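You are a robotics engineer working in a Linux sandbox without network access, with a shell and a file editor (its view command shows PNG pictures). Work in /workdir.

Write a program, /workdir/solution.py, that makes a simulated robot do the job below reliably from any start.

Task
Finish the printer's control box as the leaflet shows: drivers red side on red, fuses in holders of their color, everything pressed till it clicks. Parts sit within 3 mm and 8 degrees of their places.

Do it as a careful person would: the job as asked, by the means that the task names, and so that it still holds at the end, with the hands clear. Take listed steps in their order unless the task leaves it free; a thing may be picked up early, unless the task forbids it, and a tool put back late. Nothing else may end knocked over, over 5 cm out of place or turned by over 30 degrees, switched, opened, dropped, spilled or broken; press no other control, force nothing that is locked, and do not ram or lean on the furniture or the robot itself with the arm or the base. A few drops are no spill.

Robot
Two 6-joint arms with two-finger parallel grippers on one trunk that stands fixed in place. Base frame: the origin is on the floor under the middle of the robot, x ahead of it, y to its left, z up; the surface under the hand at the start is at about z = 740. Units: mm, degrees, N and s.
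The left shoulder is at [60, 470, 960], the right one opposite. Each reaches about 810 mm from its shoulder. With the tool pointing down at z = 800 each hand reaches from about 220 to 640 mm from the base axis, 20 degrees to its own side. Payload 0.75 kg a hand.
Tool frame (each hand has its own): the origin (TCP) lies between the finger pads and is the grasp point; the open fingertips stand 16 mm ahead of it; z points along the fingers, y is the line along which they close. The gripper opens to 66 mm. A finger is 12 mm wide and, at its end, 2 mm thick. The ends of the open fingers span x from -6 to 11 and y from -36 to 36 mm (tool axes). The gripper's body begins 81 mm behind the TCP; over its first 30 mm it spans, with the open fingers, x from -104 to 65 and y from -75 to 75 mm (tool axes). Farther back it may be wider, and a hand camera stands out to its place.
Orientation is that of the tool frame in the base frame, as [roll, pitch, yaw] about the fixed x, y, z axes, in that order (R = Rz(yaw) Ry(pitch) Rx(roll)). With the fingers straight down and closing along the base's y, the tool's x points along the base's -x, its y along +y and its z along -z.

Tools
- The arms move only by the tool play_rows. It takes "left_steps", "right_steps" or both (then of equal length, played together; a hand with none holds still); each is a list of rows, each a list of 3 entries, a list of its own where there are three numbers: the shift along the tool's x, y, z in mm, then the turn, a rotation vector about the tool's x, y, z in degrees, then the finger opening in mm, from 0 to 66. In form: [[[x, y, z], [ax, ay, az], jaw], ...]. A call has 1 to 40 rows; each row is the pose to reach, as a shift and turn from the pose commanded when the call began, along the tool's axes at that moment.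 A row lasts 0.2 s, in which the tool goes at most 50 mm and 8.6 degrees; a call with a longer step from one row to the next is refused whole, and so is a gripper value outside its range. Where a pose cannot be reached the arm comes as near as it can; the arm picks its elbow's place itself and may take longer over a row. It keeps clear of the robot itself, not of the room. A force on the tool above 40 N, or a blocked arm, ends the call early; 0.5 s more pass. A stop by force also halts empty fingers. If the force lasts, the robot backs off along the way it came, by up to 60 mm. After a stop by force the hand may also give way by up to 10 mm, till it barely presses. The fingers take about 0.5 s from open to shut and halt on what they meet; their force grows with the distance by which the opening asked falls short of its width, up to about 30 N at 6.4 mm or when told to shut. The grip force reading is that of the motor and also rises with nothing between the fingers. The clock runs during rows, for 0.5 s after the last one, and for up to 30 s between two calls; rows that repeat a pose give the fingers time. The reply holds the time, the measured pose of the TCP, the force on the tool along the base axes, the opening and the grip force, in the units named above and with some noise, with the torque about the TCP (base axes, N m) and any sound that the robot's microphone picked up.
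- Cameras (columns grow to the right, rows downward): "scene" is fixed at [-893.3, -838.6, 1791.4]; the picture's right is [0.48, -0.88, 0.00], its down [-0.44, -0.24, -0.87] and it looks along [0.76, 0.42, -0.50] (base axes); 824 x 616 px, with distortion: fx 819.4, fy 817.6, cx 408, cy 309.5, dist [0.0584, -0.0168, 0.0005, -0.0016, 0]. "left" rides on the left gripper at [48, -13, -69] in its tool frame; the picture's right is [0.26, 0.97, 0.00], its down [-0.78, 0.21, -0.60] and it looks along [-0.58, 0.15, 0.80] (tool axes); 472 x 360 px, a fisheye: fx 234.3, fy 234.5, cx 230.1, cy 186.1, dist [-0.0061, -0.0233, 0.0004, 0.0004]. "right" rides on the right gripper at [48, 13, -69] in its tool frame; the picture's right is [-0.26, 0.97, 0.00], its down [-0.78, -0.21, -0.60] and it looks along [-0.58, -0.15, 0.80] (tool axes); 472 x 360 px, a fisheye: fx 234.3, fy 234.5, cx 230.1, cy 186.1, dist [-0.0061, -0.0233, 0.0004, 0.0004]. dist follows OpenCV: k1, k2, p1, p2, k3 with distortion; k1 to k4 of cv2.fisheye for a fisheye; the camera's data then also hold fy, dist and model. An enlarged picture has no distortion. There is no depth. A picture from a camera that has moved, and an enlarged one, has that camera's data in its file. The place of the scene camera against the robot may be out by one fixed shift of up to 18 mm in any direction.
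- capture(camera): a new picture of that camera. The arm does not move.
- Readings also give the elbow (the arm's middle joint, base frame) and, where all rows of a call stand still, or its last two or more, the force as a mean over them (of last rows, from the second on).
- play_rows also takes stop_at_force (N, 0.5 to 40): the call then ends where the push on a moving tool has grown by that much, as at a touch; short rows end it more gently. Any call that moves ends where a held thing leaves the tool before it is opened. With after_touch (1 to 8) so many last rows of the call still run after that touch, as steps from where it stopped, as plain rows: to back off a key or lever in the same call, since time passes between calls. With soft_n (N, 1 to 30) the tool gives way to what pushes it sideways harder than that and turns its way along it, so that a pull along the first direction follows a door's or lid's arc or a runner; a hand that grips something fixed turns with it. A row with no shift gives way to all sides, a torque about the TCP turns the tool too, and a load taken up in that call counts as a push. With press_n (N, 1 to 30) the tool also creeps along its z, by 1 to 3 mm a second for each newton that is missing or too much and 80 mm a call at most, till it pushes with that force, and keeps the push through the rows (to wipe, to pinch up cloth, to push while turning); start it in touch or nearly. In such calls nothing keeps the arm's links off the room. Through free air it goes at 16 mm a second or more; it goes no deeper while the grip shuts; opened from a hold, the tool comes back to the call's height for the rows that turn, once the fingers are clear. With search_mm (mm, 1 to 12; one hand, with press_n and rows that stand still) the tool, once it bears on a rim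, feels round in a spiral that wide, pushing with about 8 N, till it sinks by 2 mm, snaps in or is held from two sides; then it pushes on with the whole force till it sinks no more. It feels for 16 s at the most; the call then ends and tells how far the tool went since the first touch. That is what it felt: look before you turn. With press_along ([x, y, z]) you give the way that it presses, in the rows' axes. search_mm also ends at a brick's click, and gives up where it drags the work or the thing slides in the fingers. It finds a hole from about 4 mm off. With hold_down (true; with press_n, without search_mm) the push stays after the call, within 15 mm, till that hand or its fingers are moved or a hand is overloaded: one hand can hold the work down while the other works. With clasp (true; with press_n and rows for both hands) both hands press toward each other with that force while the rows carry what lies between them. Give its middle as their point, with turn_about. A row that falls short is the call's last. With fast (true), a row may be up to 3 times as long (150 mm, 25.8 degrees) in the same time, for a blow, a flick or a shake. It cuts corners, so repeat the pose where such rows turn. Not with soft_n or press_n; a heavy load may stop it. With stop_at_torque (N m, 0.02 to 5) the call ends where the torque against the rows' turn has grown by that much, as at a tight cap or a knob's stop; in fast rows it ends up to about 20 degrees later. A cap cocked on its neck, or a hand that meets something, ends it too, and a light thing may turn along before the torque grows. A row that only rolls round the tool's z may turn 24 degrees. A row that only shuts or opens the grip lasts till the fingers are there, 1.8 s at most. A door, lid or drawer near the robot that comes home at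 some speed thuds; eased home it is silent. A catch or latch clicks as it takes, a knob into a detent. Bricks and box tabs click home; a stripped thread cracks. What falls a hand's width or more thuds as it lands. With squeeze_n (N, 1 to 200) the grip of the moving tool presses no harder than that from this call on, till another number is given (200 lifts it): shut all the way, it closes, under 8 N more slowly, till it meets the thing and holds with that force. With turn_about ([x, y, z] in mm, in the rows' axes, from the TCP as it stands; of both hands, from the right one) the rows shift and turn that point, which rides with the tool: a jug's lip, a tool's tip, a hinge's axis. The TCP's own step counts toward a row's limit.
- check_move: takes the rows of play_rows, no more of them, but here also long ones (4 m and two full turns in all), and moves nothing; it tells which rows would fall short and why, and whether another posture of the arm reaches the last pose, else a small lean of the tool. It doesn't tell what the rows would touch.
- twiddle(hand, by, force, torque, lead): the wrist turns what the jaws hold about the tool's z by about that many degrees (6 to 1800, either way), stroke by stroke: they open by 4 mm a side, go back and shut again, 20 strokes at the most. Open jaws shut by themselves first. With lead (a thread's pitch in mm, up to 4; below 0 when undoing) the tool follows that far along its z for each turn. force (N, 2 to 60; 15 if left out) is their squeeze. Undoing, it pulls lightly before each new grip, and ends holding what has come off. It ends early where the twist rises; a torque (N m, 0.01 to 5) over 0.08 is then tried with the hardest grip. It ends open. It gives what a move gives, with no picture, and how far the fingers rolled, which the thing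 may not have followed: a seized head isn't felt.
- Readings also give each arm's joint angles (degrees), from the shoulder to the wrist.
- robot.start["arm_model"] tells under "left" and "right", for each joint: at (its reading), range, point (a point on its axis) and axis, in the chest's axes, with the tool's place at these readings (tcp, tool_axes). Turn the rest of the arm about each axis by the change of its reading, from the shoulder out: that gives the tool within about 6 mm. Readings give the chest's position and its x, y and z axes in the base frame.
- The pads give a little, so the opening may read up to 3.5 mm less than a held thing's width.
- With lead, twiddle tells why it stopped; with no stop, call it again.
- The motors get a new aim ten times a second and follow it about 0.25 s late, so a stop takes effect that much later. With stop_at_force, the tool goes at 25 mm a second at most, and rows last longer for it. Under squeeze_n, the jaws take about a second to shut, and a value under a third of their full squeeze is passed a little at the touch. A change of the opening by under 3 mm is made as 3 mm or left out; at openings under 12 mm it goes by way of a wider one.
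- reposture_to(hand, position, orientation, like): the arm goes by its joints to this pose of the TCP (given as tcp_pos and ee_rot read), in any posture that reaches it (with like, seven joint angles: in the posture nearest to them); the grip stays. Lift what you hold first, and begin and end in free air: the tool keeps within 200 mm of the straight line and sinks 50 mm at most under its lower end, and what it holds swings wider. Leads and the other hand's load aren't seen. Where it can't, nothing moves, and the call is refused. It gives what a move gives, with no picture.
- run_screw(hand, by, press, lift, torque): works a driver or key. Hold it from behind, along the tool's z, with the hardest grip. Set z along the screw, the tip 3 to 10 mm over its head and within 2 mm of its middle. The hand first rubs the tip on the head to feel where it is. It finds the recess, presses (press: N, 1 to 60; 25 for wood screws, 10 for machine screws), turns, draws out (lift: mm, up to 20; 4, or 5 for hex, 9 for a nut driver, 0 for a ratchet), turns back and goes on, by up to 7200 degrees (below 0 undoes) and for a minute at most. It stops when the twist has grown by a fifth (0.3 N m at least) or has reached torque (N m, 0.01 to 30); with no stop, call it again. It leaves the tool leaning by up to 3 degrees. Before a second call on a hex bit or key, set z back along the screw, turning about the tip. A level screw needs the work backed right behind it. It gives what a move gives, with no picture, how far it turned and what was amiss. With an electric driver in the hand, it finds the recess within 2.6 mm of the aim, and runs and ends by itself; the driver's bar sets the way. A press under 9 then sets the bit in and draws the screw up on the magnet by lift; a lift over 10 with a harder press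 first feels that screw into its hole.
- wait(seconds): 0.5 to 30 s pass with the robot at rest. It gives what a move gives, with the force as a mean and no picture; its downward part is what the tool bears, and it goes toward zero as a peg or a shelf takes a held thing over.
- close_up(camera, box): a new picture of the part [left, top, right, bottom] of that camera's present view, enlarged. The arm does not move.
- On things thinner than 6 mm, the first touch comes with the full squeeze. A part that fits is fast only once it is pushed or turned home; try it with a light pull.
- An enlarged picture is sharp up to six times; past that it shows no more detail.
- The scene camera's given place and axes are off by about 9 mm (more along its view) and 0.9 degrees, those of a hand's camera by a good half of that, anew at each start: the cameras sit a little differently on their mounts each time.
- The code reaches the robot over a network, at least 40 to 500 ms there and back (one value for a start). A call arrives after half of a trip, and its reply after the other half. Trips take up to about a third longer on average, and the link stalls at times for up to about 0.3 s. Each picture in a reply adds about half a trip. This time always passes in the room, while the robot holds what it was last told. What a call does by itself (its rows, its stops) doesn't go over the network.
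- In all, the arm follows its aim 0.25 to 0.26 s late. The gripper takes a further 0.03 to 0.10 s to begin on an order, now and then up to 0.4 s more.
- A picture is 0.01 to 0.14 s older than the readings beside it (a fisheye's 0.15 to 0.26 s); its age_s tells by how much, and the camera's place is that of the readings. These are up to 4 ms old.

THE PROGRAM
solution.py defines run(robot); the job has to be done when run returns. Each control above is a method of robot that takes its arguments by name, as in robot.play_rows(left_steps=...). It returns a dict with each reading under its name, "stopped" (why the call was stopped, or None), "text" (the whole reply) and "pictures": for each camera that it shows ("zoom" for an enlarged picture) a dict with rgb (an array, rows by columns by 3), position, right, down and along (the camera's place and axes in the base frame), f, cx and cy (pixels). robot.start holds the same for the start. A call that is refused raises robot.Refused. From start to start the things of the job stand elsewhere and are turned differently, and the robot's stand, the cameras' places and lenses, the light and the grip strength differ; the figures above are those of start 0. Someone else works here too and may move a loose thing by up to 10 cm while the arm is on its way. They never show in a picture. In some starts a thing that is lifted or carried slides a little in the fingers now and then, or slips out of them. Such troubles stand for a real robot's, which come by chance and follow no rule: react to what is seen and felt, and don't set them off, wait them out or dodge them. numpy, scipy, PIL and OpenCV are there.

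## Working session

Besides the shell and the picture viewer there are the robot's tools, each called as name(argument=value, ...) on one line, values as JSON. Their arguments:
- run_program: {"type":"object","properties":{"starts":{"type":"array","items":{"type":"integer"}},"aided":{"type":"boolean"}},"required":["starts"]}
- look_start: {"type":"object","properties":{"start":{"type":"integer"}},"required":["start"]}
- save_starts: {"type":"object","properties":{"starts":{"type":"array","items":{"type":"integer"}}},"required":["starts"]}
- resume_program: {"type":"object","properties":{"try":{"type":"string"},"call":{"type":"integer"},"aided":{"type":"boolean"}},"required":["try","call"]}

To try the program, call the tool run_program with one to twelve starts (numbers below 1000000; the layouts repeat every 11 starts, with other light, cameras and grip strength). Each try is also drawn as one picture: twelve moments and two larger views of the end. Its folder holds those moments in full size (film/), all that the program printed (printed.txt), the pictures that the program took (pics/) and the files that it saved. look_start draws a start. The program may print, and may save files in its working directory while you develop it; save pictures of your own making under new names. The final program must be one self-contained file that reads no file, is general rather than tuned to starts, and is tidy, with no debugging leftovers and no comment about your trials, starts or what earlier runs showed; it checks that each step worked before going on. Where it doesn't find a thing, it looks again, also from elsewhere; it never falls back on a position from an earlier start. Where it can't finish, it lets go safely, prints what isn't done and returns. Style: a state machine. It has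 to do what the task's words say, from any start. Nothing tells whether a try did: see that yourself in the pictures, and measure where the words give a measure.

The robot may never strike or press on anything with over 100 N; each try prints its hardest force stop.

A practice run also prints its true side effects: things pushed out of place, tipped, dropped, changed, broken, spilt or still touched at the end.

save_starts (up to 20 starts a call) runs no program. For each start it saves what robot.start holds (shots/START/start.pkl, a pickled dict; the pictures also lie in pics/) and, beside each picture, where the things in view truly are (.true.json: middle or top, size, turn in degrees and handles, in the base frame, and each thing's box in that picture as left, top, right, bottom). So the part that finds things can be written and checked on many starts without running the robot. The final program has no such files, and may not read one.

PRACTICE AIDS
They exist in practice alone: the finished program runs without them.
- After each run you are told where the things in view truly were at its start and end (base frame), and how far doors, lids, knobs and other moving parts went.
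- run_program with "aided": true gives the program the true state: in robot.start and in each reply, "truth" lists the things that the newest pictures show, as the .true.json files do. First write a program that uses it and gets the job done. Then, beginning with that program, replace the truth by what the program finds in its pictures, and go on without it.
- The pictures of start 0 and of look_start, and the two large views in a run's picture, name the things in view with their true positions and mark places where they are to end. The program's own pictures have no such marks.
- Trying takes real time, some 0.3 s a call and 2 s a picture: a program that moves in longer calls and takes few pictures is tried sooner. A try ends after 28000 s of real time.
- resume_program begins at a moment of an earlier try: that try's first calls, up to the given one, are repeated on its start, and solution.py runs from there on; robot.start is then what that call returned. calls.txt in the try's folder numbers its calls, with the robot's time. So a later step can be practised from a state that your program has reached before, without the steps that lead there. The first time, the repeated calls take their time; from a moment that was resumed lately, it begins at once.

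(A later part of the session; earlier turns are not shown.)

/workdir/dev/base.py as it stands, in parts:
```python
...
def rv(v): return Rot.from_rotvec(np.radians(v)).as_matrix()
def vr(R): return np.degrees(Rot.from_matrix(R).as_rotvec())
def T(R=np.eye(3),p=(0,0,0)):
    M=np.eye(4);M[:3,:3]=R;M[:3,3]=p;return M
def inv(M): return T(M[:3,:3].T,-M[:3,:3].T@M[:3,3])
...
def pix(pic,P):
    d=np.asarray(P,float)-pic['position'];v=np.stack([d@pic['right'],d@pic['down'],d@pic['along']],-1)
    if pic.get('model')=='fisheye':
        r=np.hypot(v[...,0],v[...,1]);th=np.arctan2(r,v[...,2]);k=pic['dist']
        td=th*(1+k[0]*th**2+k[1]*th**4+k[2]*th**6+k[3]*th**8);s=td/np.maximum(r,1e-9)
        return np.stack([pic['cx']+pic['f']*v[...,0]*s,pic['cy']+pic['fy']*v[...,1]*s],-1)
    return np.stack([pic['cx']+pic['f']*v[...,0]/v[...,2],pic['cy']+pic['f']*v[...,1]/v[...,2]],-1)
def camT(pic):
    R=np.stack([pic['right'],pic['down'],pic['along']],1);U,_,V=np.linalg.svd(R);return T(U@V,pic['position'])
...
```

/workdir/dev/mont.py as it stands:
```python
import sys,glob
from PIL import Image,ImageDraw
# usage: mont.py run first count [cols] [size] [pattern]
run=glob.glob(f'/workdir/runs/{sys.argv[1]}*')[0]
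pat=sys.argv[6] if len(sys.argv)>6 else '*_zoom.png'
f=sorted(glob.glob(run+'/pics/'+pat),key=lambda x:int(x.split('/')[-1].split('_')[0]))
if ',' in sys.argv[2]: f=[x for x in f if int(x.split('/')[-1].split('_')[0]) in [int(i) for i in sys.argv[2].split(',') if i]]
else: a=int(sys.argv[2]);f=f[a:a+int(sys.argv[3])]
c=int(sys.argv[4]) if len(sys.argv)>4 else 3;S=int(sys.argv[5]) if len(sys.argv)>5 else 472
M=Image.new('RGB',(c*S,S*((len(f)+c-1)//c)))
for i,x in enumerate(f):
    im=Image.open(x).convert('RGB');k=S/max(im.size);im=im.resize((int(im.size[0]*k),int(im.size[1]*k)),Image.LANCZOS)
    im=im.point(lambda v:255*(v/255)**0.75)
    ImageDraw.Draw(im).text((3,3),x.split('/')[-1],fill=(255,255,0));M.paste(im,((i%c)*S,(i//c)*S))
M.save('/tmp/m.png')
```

View /tmp/m.png

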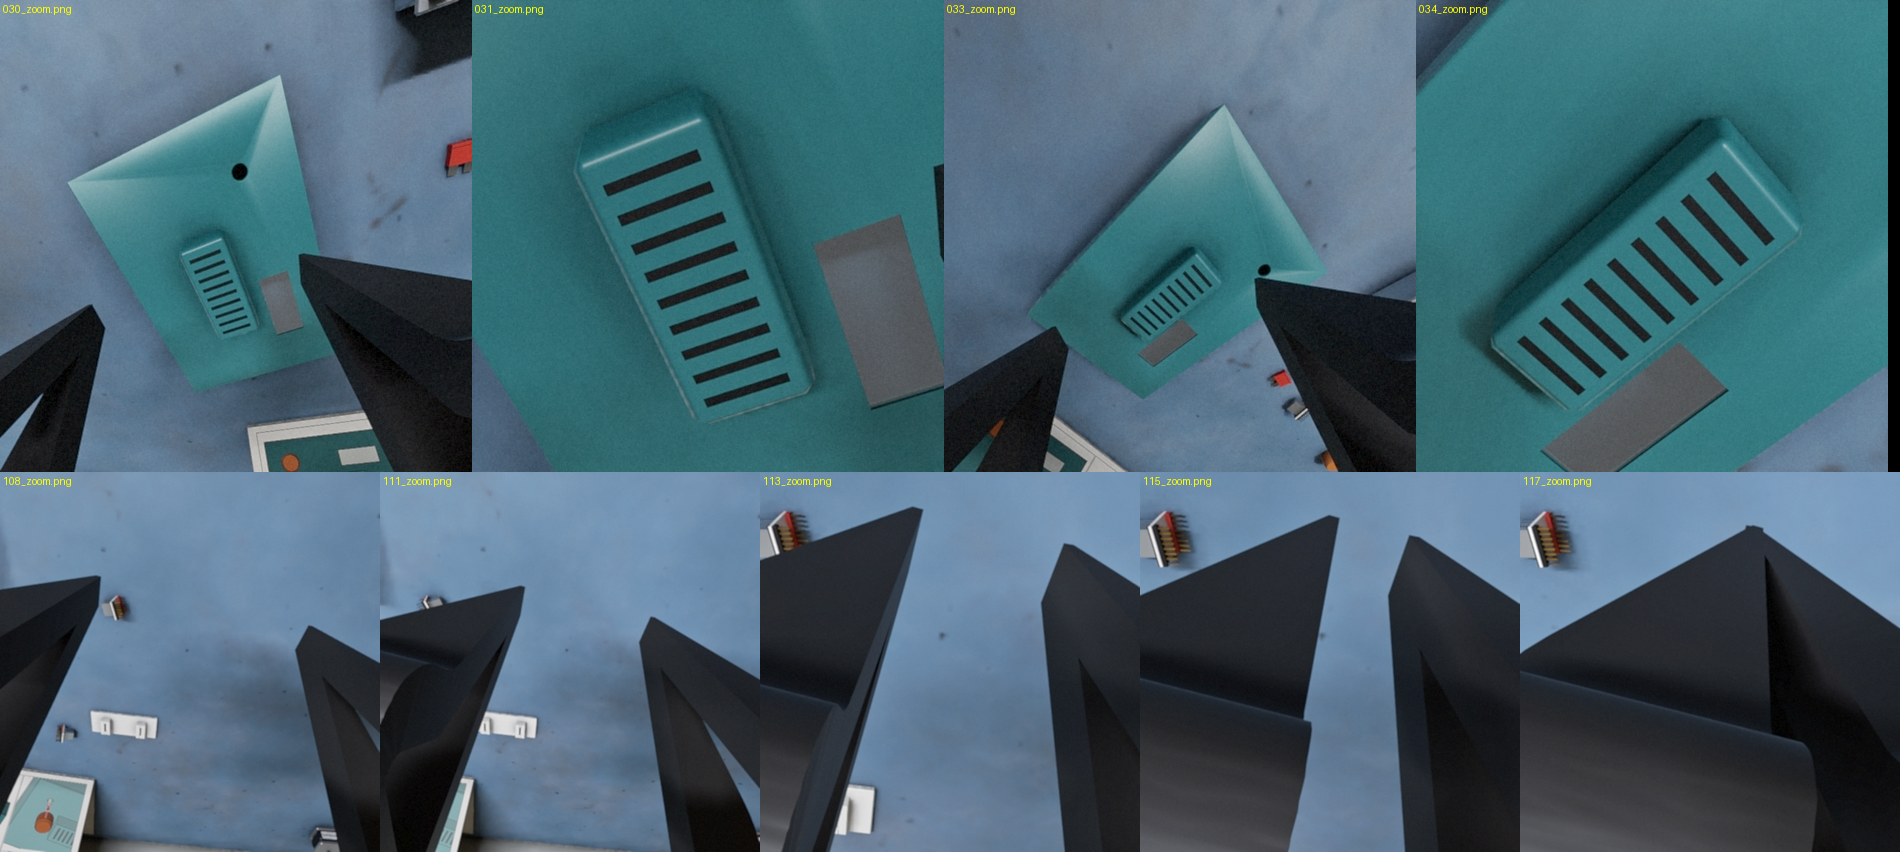

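```bash
cd /workdir
cat > /tmp/a.py <<'E'
import sys,json;sys.path.insert(0,'/workdir/dev')
from kin import *
from scipy.optimize import least_squares
p=json.load(open('/workdir/runs/003_start1/pics/006_zoom.json'));p={k:np.array(v) for k,v in p.items()}
B=T(rv([0,0,90]),[394,-30,740])
def pr(X,t): return pix(p,(np.array(X,float)+t)@B[:3,:3].T+B[:3,3])
obs=np.array([(135,145),(686,438),(269,514)]);X=[(93,63,0),(-93,-63,0),(-93,63,0)]
t=least_squares(lambda t:(pr(X,t)-obs).ravel(),[0,0,35]);print(t.x,t.fun);t=t.x
def back(u,z): return least_squares(lambda x:pr([x[0],x[1],z],t)-u,[0,0]).x
def vert(a,b,z0):
    x=back(a,z0);r=least_squares(lambda z:pr([x[0],x[1],z[0]],t)-b,[0]);return x,r.x
print('z rel flange top')
for z in (2,4,6):
    print(z,'pcb corners',back((160,137),z),back((289,477),z),back((668,407),z),back((490,82),z))
print('lip',vert((277,501),(276,484),0), vert((675,421),(674,408),0))
z=4
for n,a,b in [('X',(349,429),(348,410)),('X',(426,416),(425,397)),('Xb',(413,389),(412,370)),('Y',(324,368),(323,350)),('Z',(302,311),(301,293)),('E',(281,256),(280,239)),('E',(353,245),(352,228)),('red',(256,200),(254,175)),('red',(329,190),(328,165)),('yel',(241,160),(239,135)),('yel',(312,150),(311,126)),('disp',(514,371),(513,351)),('disp',(594,358),(593,339)),('conn',(284,436),(283,417)),('conn',(304,433),(303,414)),('conn',(217,264),(216,246)),('enc',(429,149),(428,132)),('enc',(466,145),(465,127))]:
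    print(n,*vert(a,b,z))
print('disp far',back((463,243),11.5),back((539,232),11.5))
print('shaft',vert((443,123),(441,31),11))
print('chip',back((449,196),5),back((505,189),5),back((514,216),5),back((457,225),5))
for z in(-30,-34,-38):print('foot',z,back((293,591),z),back((659,518),z))
E
python3 /tmp/a.py
```

```text
[-19.8  -13.05  19.14] [-3.61  0.69 -0.92 -1.85  4.12  1.19]
z rel flange top
2 pcb corners [92.39 53.54] [-80.37  54.94] [-81.22 -61.6 ] [ 91.91 -58.37]
4 pcb corners [89.75 54.08] [-82.59  55.48] [-83.44 -60.78] [ 89.26 -57.55]
6 pcb corners [87.1  54.62] [-84.81  56.02] [-85.66 -59.95] [ 86.62 -56.74]
lip (array([-87.36,  60.39]), array([6.53])) (array([-85.66, -62.36]), array([5.02]))
X [-66.81  33.08] [11.33]
X [-67.45   9.57] [11.34]
Xb [-54.47   9.88] [11.36]
Y [-37.64  32.96] [11.]
Z [-9.49 32.45] [11.06]
E [18.62 31.86] [10.72]
E [17.76  8.82] [10.73]
red [48.6  32.35] [13.96]
red [47.23  8.72] [13.97]
yel [70.43 31.83] [14.03]
yel [69.3  8.5] [13.63]
disp [-54.83 -21.62] [11.76]
disp [-55.68 -46.64] [11.38]
conn [-64.55  52.33] [11.32]
conn [-64.87  46.32] [11.32]
conn [20.25 52.  ] [11.1]
enc [ 59.36 -27.95] [10.83]
enc [ 58.12 -40.05] [11.23]
disp far [  0.02 -21.81] [ -1.22 -46.13]
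shaft (array([ 62.57, -33.58]), array([47.34]))
chip [ 32.38 -26.78] [ 30.95 -44.94] [ 16.74 -43.57] [ 17.29 -24.98]
foot -30 [-93.97  57.86] [-93.5  -55.66]
foot -34 [-89.76  56.84] [-89.29 -57.22]
foot -38 [-85.56  55.82] [-85.08 -58.77]
```

```bash
cd /workdir; cat > dev/vis.py <<'E'
from base import *
# colour: (brightness, red-green, yellow-blue) and how far each may stray
PAINT={'red':((75,130,70),(35,50,35)),'yellow':((140,35,150),(50,30,70)),'gold':((110,35,90),(70,30,60)),
 'green':((50,-55,10),(22,25,25)),'white':((185,0,5),(60,12,18)),'black':((22,0,0),(16,8,10)),
 'grey':((115,0,0),(75,12,16)),'teal':((90,-85,-45),(45,35,30)),'orange':((105,95,110),(50,45,55)),
 'navy':((35,-15,-40),(20,15,25)),'table':((115,-30,-55),(60,22,28)),'any':((100,0,0),(72,90,90)),'hidden':((0,0,0),(999,999,999))}
NAMES=list(PAINT);MEAN=np.array([PAINT[n][0] for n in NAMES],float);STRAY=np.array([PAINT[n][1] for n in NAMES],float)
_d=MEAN[:,None]-MEAN[None];SIGN=np.sign(_d)*(np.abs(_d)>np.hypot(STRAY[:,None],STRAY[None]))
HIDDEN=NAMES.index('hidden')
def block(x,y,z,colour):
    ring=[(x[0],y[0]),(x[1],y[0]),(x[1],y[1]),(x[0],y[1])]
    return np.array([[(*p,h) for p in ring] for h in z],float),colour
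def post(cx,cy,w,d,z,colour): return block((cx-w/2,cx+w/2),(cy-d/2,cy+d/2),z,colour)
def drum(cx,cy,r,z,colour,n=24):
    a=np.arange(n)*2*np.pi/n;r=np.broadcast_to(r,2)
    return np.array([np.c_[cx+q*np.cos(a),cy+q*np.sin(a),np.full(n,h)] for q,h in zip(r,z)]),colour
def carry(M,P): return np.asarray(P,float)@M[:3,:3].T+M[:3,3]
class Shape:
    def __init__(s,solids):
        N=[];O=[];first=[];paint=[];E=[];EF=[];smooth=[];s.solids=solids
        for (lo,hi),colour in solids:
            n=len(lo);k=len(N);first.append(k);mid=(lo.mean(0)+hi.mean(0))/2
            j=(np.arange(n)+1)%n
            nr=np.r_[np.cross(hi[j]-lo,hi-lo[j]),[np.cross(lo-lo.mean(0),lo[j]-lo.mean(0)).sum(0),np.cross(hi-hi.mean(0),hi[j]-hi.mean(0)).sum(0)]]
            at=np.r_[(lo+hi+lo[j]+hi[j])/4,[lo.mean(0),hi.mean(0)]]
            nr=nr/np.linalg.norm(nr,axis=1)[:,None];nr*=np.sign(((at-mid)*nr).sum(1))[:,None]
            N+=list(nr);O+=list((nr*at).sum(1));paint+=[NAMES.index(colour)]*(n+2)
            for i in range(n):
                E+=[(lo[i],lo[j[i]]),(hi[i],hi[j[i]]),(lo[i],hi[i])];EF+=[(k+i,k+n),(k+i,k+n+1),(k+i,k+(i-1)%n)];smooth+=[False,False,n>8]
        s.normal,s.offset,s.first,s.paint,s.edges,s.beside,s.smooth=map(np.array,(N,O,first,paint,E,EF,smooth))
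        s.solid=np.repeat(np.arange(len(first)),np.diff(first+[len(N)]))
        s.corners=s.edges[:,0]
    def cast(s,eye,rays):
        """distance (in ray lengths) to the first face that each ray meets, and that face"""
        slope=(rays@s.normal.T).astype(np.float32);slope[np.abs(slope)<1e-9]=1e-9
        t=(s.offset-s.normal@eye).astype(np.float32)/slope
        enter=np.where(slope<0,t,-np.inf)
        tin=np.maximum.reduceat(enter,s.first,1);tout=np.minimum.reduceat(np.where(slope>0,t,np.inf),s.first,1)
        tin[(tin>tout)|(tin<0)]=np.inf
        k=tin.argmin(1);d=tin[np.arange(len(k)),k]
        return d,np.where(s.solid==k[:,None],enter,-np.inf).argmax(1)
class View:
    def __init__(s,pic,cam=None,screen=None):
        """cam: camera pose in the working frame; screen: Shape in the working frame that hides things"""
        s.rgb=pic['rgb'];s.f=pic['f'];s.c=np.array([pic['cx'],pic['cy']])-0.5;s.cam=camT(pic) if cam is None else cam;s.screen=screen
        im=cv2.GaussianBlur(s.rgb.astype(np.float32),(0,0),0.8)
        s.lab=im@np.array([[1/3,1,.5],[1/3,-1,.5],[1/3,0,-1]],np.float32)
        s.size=np.array(im.shape[1::-1])
    def px(s,P): return s.c+s.f*P[...,:2]/np.maximum(P[...,2:],1e-3)
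    def rays(s,u): return np.c_[(u-s.c)/s.f,np.ones(len(u))]
    def at(s,u):
        u=u.astype(np.float32);return cv2.remap(s.lab,u[...,0],u[...,1],cv2.INTER_LINEAR,borderMode=cv2.BORDER_REPLICATE)
def outline(shape,pose,v,ground='table',gap=5,most=900):
    """visible edge points of a posed shape: model point, picture normal, expected sign, weight"""
    M=inv(v.cam)@pose;eye=inv(M)[:3,3]
    front=(shape.normal@eye>shape.offset)[shape.beside]
    ok=np.where(shape.smooth,front[:,0]!=front[:,1],front.any(1))&(shape.paint[shape.beside[:,0]]!=HIDDEN)
    ends=carry(M,shape.edges);ok&=(ends[...,2]>5).all(1)
    e=np.flatnonzero(ok);u=v.px(ends[e]);d=u[:,1]-u[:,0];L=np.linalg.norm(d,axis=1)+1e-9
    n=np.minimum(np.floor(L/gap+0.6),400).astype(int)
    i=np.repeat(np.arange(len(e)),n);t=(np.arange(n.sum())-np.repeat(np.cumsum(n)-n,n)+0.5)/n[i]
    P=shape.edges[e[i],0]*(1-t[:,None])+shape.edges[e[i],1]*t[:,None]
    C=carry(M,P);u=v.px(C);keep=np.flatnonzero(((u>4)&(u<v.size-5)).all(1))
    if len(keep)>2*most: keep=keep[np.linspace(0,len(keep)-1,2*most).astype(int)]
    i,t,P,C,u=i[keep],t[keep],P[keep],C[keep],u[keep]
    nrm=(d/L[:,None])[i][:,::-1]*[1,-1]
    if not len(i): return dict(P=P,n=nrm,sign=np.zeros((0,3)),w=t,e=i,t=t,paint=np.zeros((2,0),int))
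    rays=v.rays(np.r_[u+nrm*0.8,u-nrm*0.8])
    z,face=shape.cast(eye,rays@M[:3,:3]);z=z.reshape(2,-1);face=face.reshape(2,-1)
    paint=np.where(np.isfinite(z),shape.paint[face],NAMES.index(ground))
    slack=0.25+5*C[:,2]/v.f
    own=(shape.solid[face]==shape.solid[shape.beside[e[i],0]])&np.isfinite(z)
    seen=own.any(0)&(z.min(0)>C[:,2]-slack)&(paint!=HIDDEN).all(0)
    if v.screen is not None:
        zs,fs=v.screen.cast(v.cam[:3,3],rays@v.cam[:3,:3].T);zs=zs.reshape(2,-1)
        seen&=(zs>C[:,2]).all(0);paint=np.where(zs<z,NAMES.index('any'),paint)
    same=paint[0]==paint[1]
    seen&=~(same&((shape.normal[face[0]]*shape.normal[face[1]]).sum(1)>0.9))
    w=np.where(same,0.25,1.0)
    return dict(P=P[seen],n=nrm[seen],sign=SIGN[paint[0],paint[1]][seen],w=w[seen],e=e[i][seen],t=t[seen],paint=paint[:,seen])
def steps(o,pose,v,reach):
    """edge strength along the normal of each outline point"""
    u=v.px(carry(inv(v.cam)@pose,o['P']));s=np.arange(-reach-2,reach+3)
    at=u[:,None]+s[:,None]*o['n'][:,None];tan=o['n'][:,None,::-1]*[1.5,-1.5]
    F=(v.at(at)+v.at(at+tan)+v.at(at-tan))/3
    g=(F[:,2:]-F[:,:-2])*np.array([1,.8,.8],np.float32);sg=o['sign'][:,None]
    good=np.where(sg==0,0.6*np.abs(g),np.maximum(g*sg,0));bad=np.maximum(-g*sg,0)
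    r=np.maximum(np.linalg.norm(good,axis=2)-1.5*np.linalg.norm(bad,axis=2),0)
    a,b,c=r[:,:-2],r[:,1:-1],r[:,2:]
    peak=(b>a)&(b>=c);where=s[2:-2]+np.where(peak,0.5*(a-c)/np.minimum(a-2*b+c,-1e-6),0)
    return u,where,np.where(peak,b**2/(b**2+9.0**2),0)
def match(o,pose,v,sigma):
    u,where,q=steps(o,pose,v,int(np.ceil(2.5*sigma))+1)
    p=q*np.exp(-0.5*(where/sigma)**2);k=p.argmax(1);i=np.arange(len(k))
    return u,where[i,k],p[i,k]
def nudge(x): return T(rv(x[3:]),x[:3])
def offset(A,B):
    D=inv(A)@B;return np.r_[D[:3,3],vr(D[:3,:3])]
def fit(shape,pose,views,sigmas=(8,5,3,2,1.2),ground='table',prior=None,spread=(20,20,20,15,15,15),most=900,rounds=2):
    """refine pose; prior/spread: expected pose and its spread (mm, degrees) in its own axes"""
    prior=pose if prior is None else prior
    W0=np.diag(1/np.square(np.array(spread,float))) if np.ndim(spread)==1 else spread
    H=W0
    for sigma in sigmas:
        O=[outline(shape,pose,v,ground,most=most) for v in views]
        for _ in range(rounds):
            H=W0.copy();g=-W0@offset(prior,pose)
            for o,v in zip(O,views):
                if not len(o['P']): continue
                u,d,p=match(o,pose,v,sigma)
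                M=inv(v.cam)@pose;C=carry(M,o['P']);n=o['n']
                a=(np.c_[n,-(n*C[:,:2]).sum(1)/C[:,2]]*(v.f/C[:,2:]))@M[:3,:3]
                J=np.c_[a,np.cross(o['P'],a)*np.pi/180];w=o['w']*p/(4*sigma**2)
                H+=J.T@(J*w[:,None]);g+=J.T@(w*d)
            pose=pose@nudge(np.linalg.solve(H,g))
    got=n=0
    for v in views:
        o=outline(shape,pose,v,ground,most=most)
        if len(o['P']): got+=(match(o,pose,v,max(1.2,sigmas[-1]))[2]*o['w']).sum();n+=o['w'].sum()
    return pose,got/(n+10),np.sqrt(np.diag(np.linalg.inv(H)))
def draw(shape,pose,v,ground='table',k=2,im=None):
    if im is None: im=cv2.resize((255*(v.rgb/255.)**.7).astype(np.uint8),None,fx=k,fy=k,interpolation=cv2.INTER_CUBIC)
    o=outline(shape,pose,v,ground,gap=3,most=3000)
    if len(o['P']):
        u,d,p=match(o,pose,v,1.2)
        for a,q in zip(u,p): cv2.circle(im,tuple(int(x) for x in np.round(((a+.5)*k-.5)*16)),14,(0,255,0) if q>.3 else (255,0,255),-1,cv2.LINE_AA,4)
    return im
def sheet(ims,cols,name='/tmp/m.png',size=None):
    if size: ims=[cv2.resize(i,None,fx=size/max(i.shape[:2]),fy=size/max(i.shape[:2]),interpolation=cv2.INTER_AREA) for i in ims]
    h=max(i.shape[0] for i in ims);w=max(i.shape[1] for i in ims);M=np.zeros((h*((len(ims)+cols-1)//cols),w*cols,3),np.uint8)
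    for j,i in enumerate(ims): M[j//cols*h:j//cols*h+i.shape[0],j%cols*w:j%cols*w+i.shape[1]]=i
    cv2.imwrite(name,M[...,::-1])
E
cat > dev/cal.py <<'E'
from vis import *
from kin import *
import glob
from scipy.optimize import least_squares
def load(run):
    L=pickle.load(open(glob.glob(f'/workdir/runs/{run}*')[0]+'/log.pkl','rb'));out=[];last=None
    for n,k,r in L:
        if 'left_tcp_pos' in r: last=r
        if n=='close_up': out.append(dict(pic=r['pictures']['zoom'],h=k['camera'],read=last))
    return out
def adjust(make,par,free,groups,ground='table',sigmas=(2,1.5,1.2,1.2),hold=0.02):
    """groups: list of [pose, views]; refines the free dimensions and all poses"""
    par=dict(par);p0=np.array([par[k] for k in free])
    for sg in sigmas:
        S=make(par);data=[]
        for g in groups:
            g[0],sc,_=fit(S,g[0],g[1],(sg,sg),ground)
        dS=[make({**par,k:par[k]+1e-3}) for k in free]
        nf=len(free);H=np.zeros((nf+6*len(groups),)*2);b=np.zeros(len(H))
        for gi,(pose,views) in enumerate(groups):
            for v in views:
                o=outline(S,pose,v,ground,most=2000)
                if not len(o['P']):continue
                u,d,p=match(o,pose,v,sg);M=inv(v.cam)@pose;C=carry(M,o['P']);n=o['n']
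                a=(np.c_[n,-(n*C[:,:2]).sum(1)/C[:,2]]*(v.f/C[:,2:]))@M[:3,:3]
                t=o['t'][:,None]
                Jp=np.stack([((s.edges[o['e'],0]*(1-t)+s.edges[o['e'],1]*t-o['P'])*a).sum(1)*1e3 for s in dS],1)
                J=np.c_[Jp,a,np.cross(o['P'],a)*np.pi/180];w=o['w']*p/4
                ix=np.r_[np.arange(nf),nf+6*gi+np.arange(6)]
                H[np.ix_(ix,ix)]+=J.T@(J*w[:,None]);b[ix]+=J.T@(w*d)
        H+=np.eye(len(H))*hold
        x=np.linalg.solve(H,b);sd=np.sqrt(np.diag(np.linalg.inv(H)))
        for i,k in enumerate(free): par[k]+=x[i]
        for gi,g in enumerate(groups): g[0]=g[0]@nudge(x[nf+6*gi:nf+6*gi+6])
    S=make(par)
    print({k:round(float(v),2) for k,v in par.items()});print('sd',{k:round(float(s),2) for k,s in zip(free,sd) if s>.08})
    print('scores',[round(float(fit(S,g[0],g[1],(1.2,),ground)[1]),2) for g in groups])
    return par
E
cat > /tmp/a.py <<'E'
import sys,json;sys.path.insert(0,'/workdir/dev')
from cal import *
def make(p):
    z=p['z'];S=[post(0,0,186,126,(p['fz']-3,p['fz']),'grey'),post(0,0,p['lw'],p['ld'],(p['fz'],p['lz']),'grey'),post(0,0,p['pw'],p['pd'],(z-1.6,z),'green')]
    S=[post(0,0,p['pw'],p['pd'],(z-1.6,z),'green')]
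    for k in range(4):
        x=p['sx']+k*p['sp']
        S+=[post(x-p['row']/2,p['sy'],p['sw'],p['sl'],(z,z+p['sh']),'red'),post(x+p['row']/2,p['sy'],p['sw'],p['sl'],(z,z+p['sh']),'black'),post(x+p['cx'],p['cy'],p['cw'],p['cd'],(z,z+p['ch']),'white')]
    S+=[post(p['rx'],p['hy'],p['hw'],p['hl'],(z,z+p['hh']),'red'),post(p['yx'],p['hy'],p['hw'],p['hl'],(z,z+p['hh']),'yellow')]
    S+=[post(p['dx'],p['dy'],p['dw'],p['dd'],(z,z+p['dh']),'black'),post(p['ex'],p['ey'],p['ew'],p['ew'],(z,z+p['eh']),'grey'),drum(p['ex'],p['ey'],p['er'],(z+p['eh'],z+p['et']),'grey',12)]
    return Shape(S)
par=dict(z=44,fz=40,lz=45,lw=180,ld=120,pw=172,pd=112,sx=-60.5,sp=28,row=12.7,sy=22.5,sw=3.5,sl=23,sh=7,cx=0,cy=50.5,cw=10,cd=6,ch=7,rx=50,yx=72,hy=22.5,hw=8,hl=23,hh=10,dx=-30,dy=-32,dw=55,dd=25,dh=7.5,ex=62,ey=-32,ew=12,eh=7,er=3,et=44)
D=load('006');B=T(rv([0,0,90]),[394,-30,740]);S=make(par)
G=[];ims=[]
for g in range(4):
    V=[View(d['pic']) for d in D[4*g:4*g+4]]
    best=None;t=time.time()
    for dx in (-12,0,12):
      for dy in (-12,0,12):
        r=fit(S,B@nudge(np.array([dx,dy,0,0,0,0.])),V[:1],(12,8,5,3,2),'any',most=300)
        if best is None or r[1]>best[1]:best=r
    r=fit(S,best[0],V,(6,4,3,2),'any');print(best[1],r[1],offset(B,r[0]),time.time()-t)
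    G.append([r[0],V]);ims.append(draw(S,r[0],V[0],'any'))
sheet(ims,2,size=700)
pickle.dump((par,G),open('/tmp/g.pkl','wb'))
E
python3 /tmp/a.py
```

```text
0.6457149179165508 0.494945800694146 [ 3.46 -2.24  5.12  0.34 -4.23  2.2 ] 0.4999349117279053
0.6528131283433822 0.5667219811108849 [10.13 -4.96  0.5  -2.81 -2.26  1.37] 0.460679292678833
0.6548350547404432 0.4750662140159165 [ 8.28  3.03  3.32 -1.53 -4.29  0.56] 0.4670372009277344
0.5865683943742805 0.45542193562261746 [ 1.27  4.96  5.85  5.51 -0.87  1.64] 0.456817626953125
```

View /tmp/m.png

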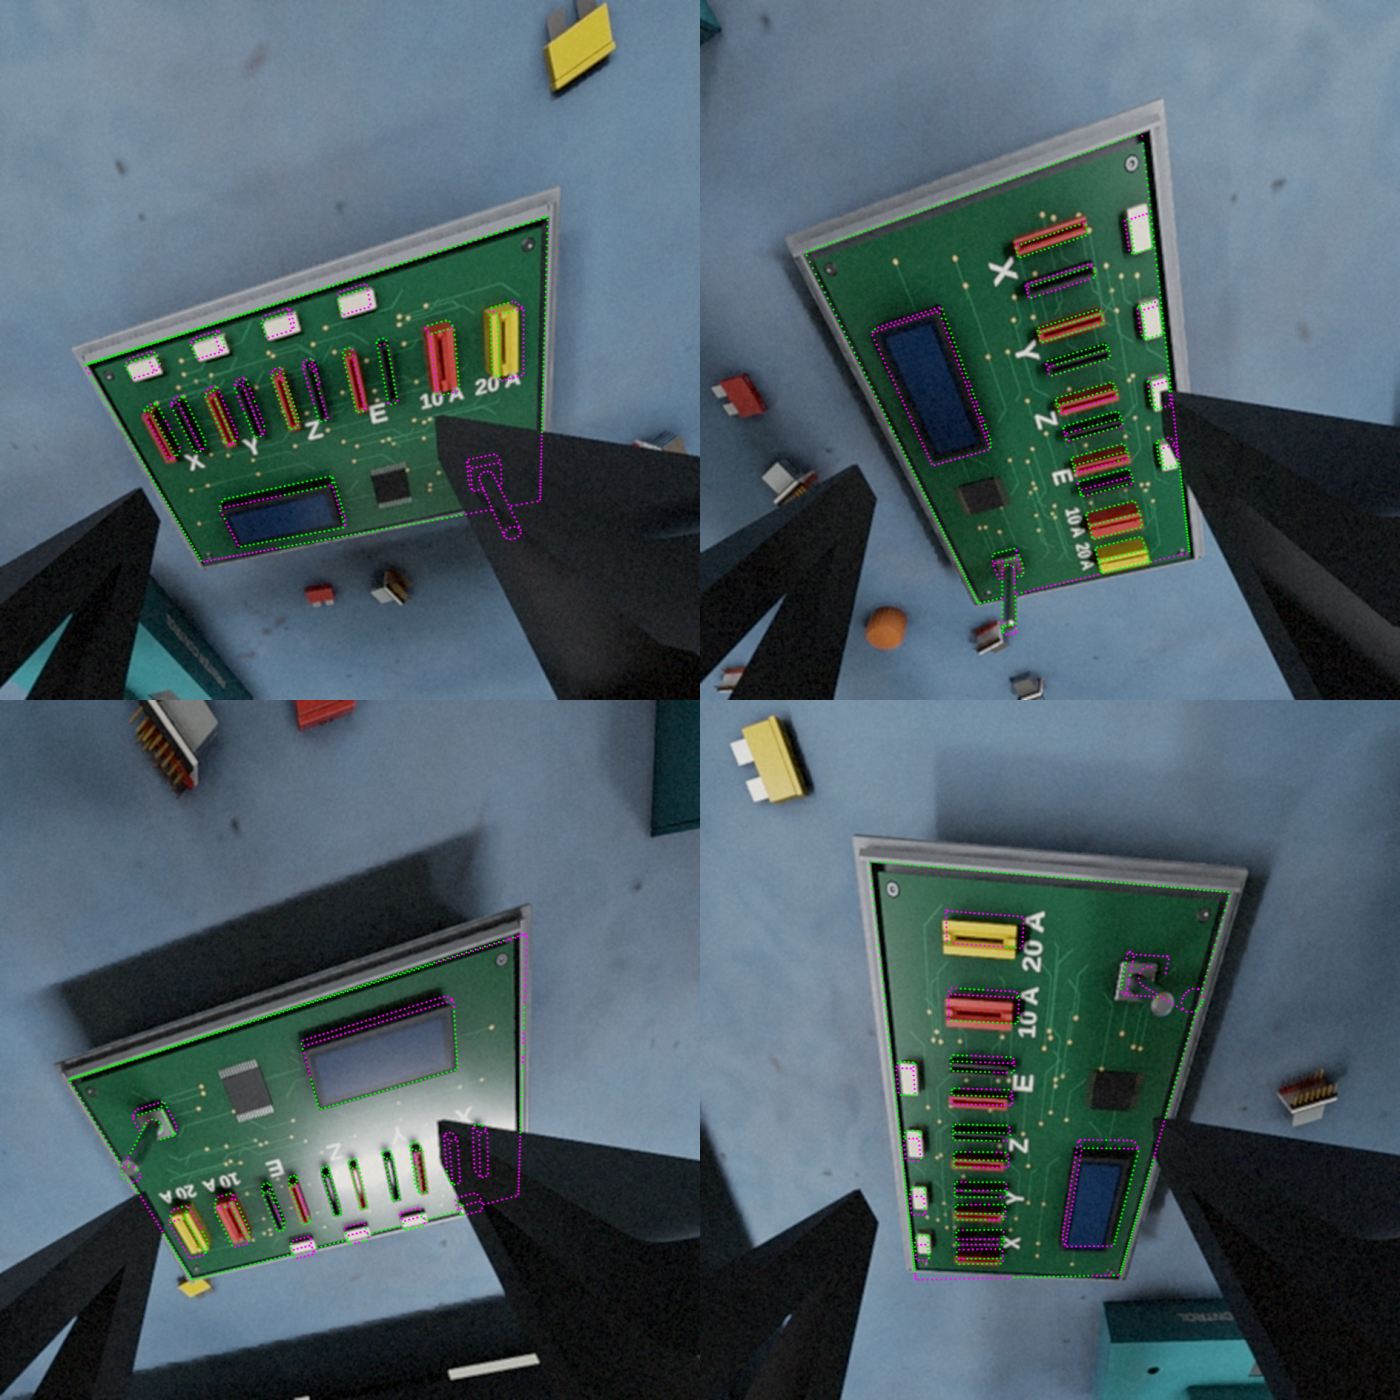

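```bash
cd /workdir; cat > /tmp/a.py <<'E'
import sys,json;sys.path.insert(0,'/workdir/dev')
from cal import *
def make(p,full=True):
    z=p['z'];S=[]
    if full:
        S=[post(0,0,p['pw'],p['pd'],(z-1.6,z),'green'),post(0,0,186,126,(p['fz']-p['ft'],p['fz']),'grey'),post(0,0,p['lw']-1,p['ld']-1,(p['fz'],p['fz']+.1),'black')]
        a,b,t=p['lw']/2,p['ld']/2,p['lt']
        for s in (1,-1): S+=[post(s*(a-t/2),0,t,2*b,(p['fz'],p['lz']),'grey'),post(0,s*(b-t/2),2*a,t,(p['fz'],p['lz']),'grey')]
    else: S=[post(0,0,400,400,(z-1.6,z),'green')]
    for k in range(4):
        x=p['sx']+k*p['sp']
        S+=[post(x-p['row']/2,p['sy'],p['sw'],p['sl'],(z,z+p['sh']),'red'),post(x+p['row']/2,p['sy'],p['sw'],p['sl'],(z,z+p['sh']),'black'),post(x+p['cx'],p['cy'],p['cw'],p['cd'],(z,z+p['ch']),'white')]
    S+=[post(p['rx'],p['hy'],p['hw'],p['hl'],(z,z+p['hh']),'red'),post(p['yx'],p['hy'],p['hw'],p['hl'],(z,z+p['hh']),'yellow')]
    S+=[post(p['dx'],p['dy'],p['dw'],p['dd'],(z,z+p['dh']),'black'),post(p['ex'],p['ey'],p['ew'],p['ew'],(z,z+p['eh']),'grey'),drum(p['ex'],p['ey'],p['er'],(z+p['eh'],z+p['et']),'grey',12)]
    return Shape(S)
par,G=pickle.load(open('/tmp/g.pkl','rb'))
par.update(lt=2,ft=3,pw=170,pd=110,rx=49,yx=71,sw=4,dy=-32,dx=-30)
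import json
p=json.load(open('/workdir/runs/003_start1/pics/006_zoom.json'));p={k:np.array(v) for k,v in p.items()};p['rgb']=cv2.imread('/workdir/runs/003_start1/pics/006_zoom.png')[...,::-1].copy()
B=T(rv([0,0,90]),[394,-30,740]);G.append([B@T(p=[-19.8,-13.05,19.14-40]),[View(p)]])
S=make(par,False)
for g in G:
    best=None
    for dx in (-3,0,3):
        for dy in (-3,0,3):
            r=fit(S,g[0]@T(p=[dx,dy,0]),g[1],(8,6,4,3),'table',most=300)
            if best is None or r[1]>best[1]:best=r
    g[0]=best[0]
free='row sw sl sh cx cy cw cd ch rx yx hy hw hl hh dx dy dw dd dh ex ey ew eh er et'.split()
par=adjust(lambda p:make(p,False),par,free,G,sigmas=(6,5,4,4,3,3,2,2,1.5,1.2))
for g in G: print(offset(B,g[0]))
S=make(par)
sheet([draw(S,G[0][0],G[0][1][2]),draw(S,G[1][0],G[1][1][3]),draw(S,G[4][0],G[4][1][0]),draw(S,G[3][0],G[3][1][0])],2,size=800)
pickle.dump((par,G),open('/tmp/g2.pkl','wb'))
E
python3 /tmp/a.py
```

```text
{'z': 44.0, 'fz': 40.0, 'lz': 45.0, 'lw': 180.0, 'ld': 120.0, 'pw': 170.0, 'pd': 110.0, 'sx': -60.5, 'sp': 28.0, 'row': 12.71, 'sy': 22.5, 'sw': 4.15, 'sl': 22.32, 'sh': 8.22, 'cx': -0.06, 'cy': 49.6, 'cw': 12.25, 'cd': 5.92, 'ch': 4.62, 'rx': 49.53, 'yx': 71.53, 'hy': 22.53, 'hw': 8.77, 'hl': 22.75, 'hh': 8.78, 'dx': -30.53, 'dy': -31.4, 'dw': 54.08, 'dd': 25.82, 'dh': 8.04, 'ex': 62.46, 'ey': -30.6, 'ew': 11.25, 'eh': 5.66, 'er': 3.01, 'et': 40.67, 'lt': 2.0, 'ft': 3.0}
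sd {'ch': 0.1, 'dy': 0.09, 'dw': 0.15, 'dd': 0.16, 'dh': 0.18, 'ex': 0.08, 'ey': 0.08, 'ew': 0.11, 'eh': 0.2, 'et': 0.19}
scores [0.61, 0.67, 0.58, 0.56, 0.73]
[ 0.66 -4.31  3.35 -0.82 -0.66  1.57]
[ 7.45 -3.29  3.81 -0.71 -1.28  1.49]
[ 6.29  3.86  2.71 -0.09 -1.29  1.59]
[-1.73  1.29  3.24 -0.42 -0.52  1.6 ]
[-40.48  -9.39  -2.74  -0.4    0.77  -0.84]
```

View /tmp/m.png

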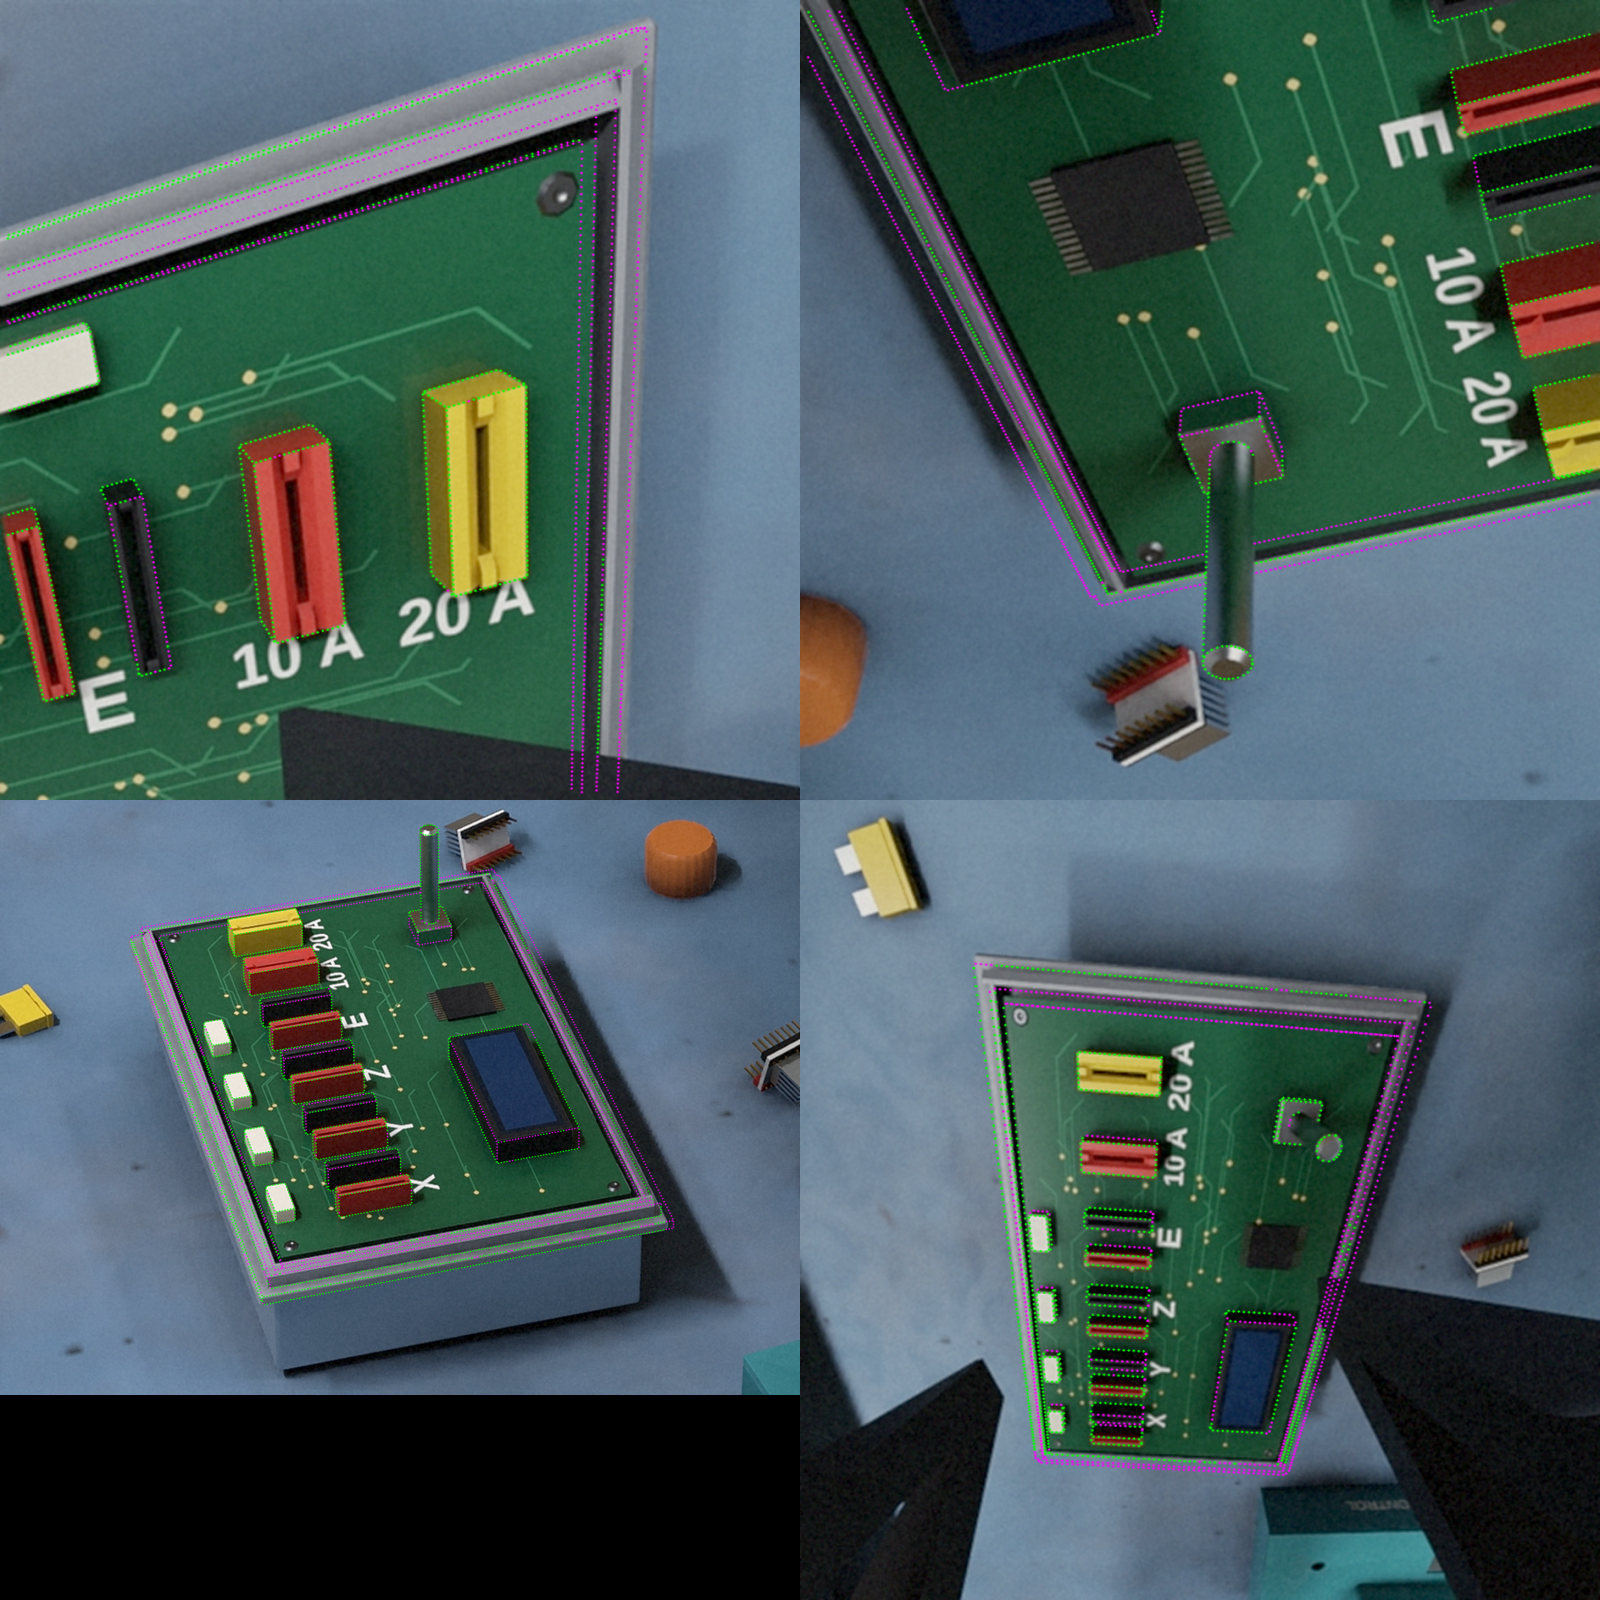

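```bash
cd /workdir; cat > /tmp/a.py <<'E'
import sys,json;sys.path.insert(0,'/workdir/dev')
from cal import *
def make(p,full=True):
    z=p['z'];S=[]
    S=[post(0,0,p['pw'],p['pd'],(z-1.6,z),'green'),post(0,0,p['fw'],p['fd'],(p['fz']-p['ft'],p['fz']),'grey'),post(0,0,p['lw']-1,p['ld']-1,(p['fz'],p['fz']+.1),'black'),post(0,0,p['bw'],p['bd'],(p['b0'],p['fz']-p['ft']),'grey')]
    a,b,t=p['lw']/2,p['ld']/2,p['lt']
    for s in (1,-1): S+=[post(s*(a-t/2),0,t,2*b,(p['fz'],p['lz']),'grey'),post(0,s*(b-t/2),2*a,t,(p['fz'],p['lz']),'grey')]
    for k in range(4):
        x=p['sx']+k*p['sp']
        S+=[post(x-p['row']/2,p['sy'],p['sw'],p['sl'],(z,z+p['sh']),'red'),post(x+p['row']/2,p['sy'],p['sw'],p['sl'],(z,z+p['sh']),'black'),post(x+p['cx'],p['cy'],p['cw'],p['cd'],(z,z+p['ch']),'white')]
    S+=[post(p['rx'],p['hy'],p['hw'],p['hl'],(z,z+p['hh']),'red'),post(p['yx'],p['hy'],p['hw'],p['hl'],(z,z+p['hh']),'yellow')]
    S+=[post(p['dx'],p['dy'],p['dw'],p['dd'],(z,z+p['dh']),'black'),post(p['ex'],p['ey'],p['ew'],p['ew'],(z,z+p['eh']),'grey'),drum(p['ex'],p['ey'],p['er'],(z+p['eh'],z+p['et']),'grey',12)]
    S+=[post(p['qx'],p['qy'],p['qw'],p['qd'],(z,z+1.5),'black'),post(p['dx'],p['dy'],p['nw'],p['nd'],(z+p['dh'],z+p['dh']+.1),'navy')]
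    return Shape(S)
par,G=pickle.load(open('/tmp/g2.pkl','rb'))
sh=np.array([-1.5,1.5,3])
for k in 'sx rx yx dx ex'.split(): par[k]+=sh[0]
for k in 'sy cy hy dy ey'.split(): par[k]+=sh[1]
par.update(z=47,fz=42,lz=47,fw=186,fd=126,bw=172,bd=112,b0=3,qx=22,qy=-30,qw=14,qd=14,nw=46,nd=17,lw=180,ld=120,pw=172,pd=112)
for g in G: g[0]=g[0]@T(p=-sh)
free='fz lz fw fd lw ld lt pw pd ft bw bd b0 qx qy qw qd nw nd sx sy row sw sl sh cx cy cw cd ch rx yx hy hw hl hh dx dy dw dd dh ex ey ew eh er et'.split()
par=adjust(make,par,free,G,sigmas=(5,4,4,3,3,2,2,1.5,1.5,1.2,1.2,1.2))
B=T(rv([0,0,90]),[394,-30,740])
for g in G: print(offset(B,g[0]))
S=make(par)
sheet([draw(S,G[0][0],G[0][1][2]),draw(S,G[4][0],G[4][1][0],k=2)[100:1200,200:1450]],2,size=900)
pickle.dump((par,G),open('/tmp/g3.pkl','wb'))
E
python3 /tmp/a.py
```

```text
{'z': 47.0, 'fz': 41.25, 'lz': 46.99, 'lw': 173.88, 'ld': 117.95, 'pw': 168.12, 'pd': 110.66, 'sx': -62.98, 'sp': 28.0, 'row': 12.7, 'sy': 23.37, 'sw': 4.15, 'sl': 22.31, 'sh': 8.24, 'cx': -0.01, 'cy': 50.63, 'cw': 12.3, 'cd': 5.72, 'ch': 4.04, 'rx': 47.07, 'yx': 69.08, 'hy': 23.39, 'hw': 8.8, 'hl': 22.76, 'hh': 8.73, 'dx': -32.99, 'dy': -29.79, 'dw': 53.57, 'dd': 23.6, 'dh': 9.59, 'ex': 59.58, 'ey': -29.83, 'ew': 10.99, 'eh': 6.96, 'er': 2.88, 'et': 40.93, 'lt': 0.54, 'ft': 6.34, 'fw': 184.79, 'fd': 125.7, 'bw': 179.6, 'bd': 112.31, 'b0': 3.78, 'qx': 19.92, 'qy': -30.75, 'qw': 16.12, 'qd': 15.89, 'nw': 46.37, 'nd': 16.22}
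sd {'fz': 0.08, 'fw': 0.1, 'fd': 0.11, 'lw': 0.1, 'ld': 0.09, 'pw': 0.09, 'pd': 0.08, 'ft': 0.48, 'bw': 3.15, 'bd': 0.76, 'b0': 1.48, 'qw': 0.11, 'qd': 0.11, 'nw': 0.18, 'nd': 0.09, 'ch': 0.09, 'dw': 0.12, 'dd': 0.11, 'dh': 0.11, 'ew': 0.11, 'eh': 0.18, 'et': 0.28}
scores [0.53, 0.53, 0.47, 0.62, 0.55]
[ 3.28 -4.74 -0.01 -0.15 -0.75  1.65]
[ 9.95 -2.85  0.52  0.6  -1.28  1.55]
[ 8.69  3.31 -0.19  0.35 -1.06  1.75]
[ 0.79  2.58 -0.58  1.78 -0.53  1.63]
[-26.34 -12.56 -15.28   0.32   0.27  -0.69]
```

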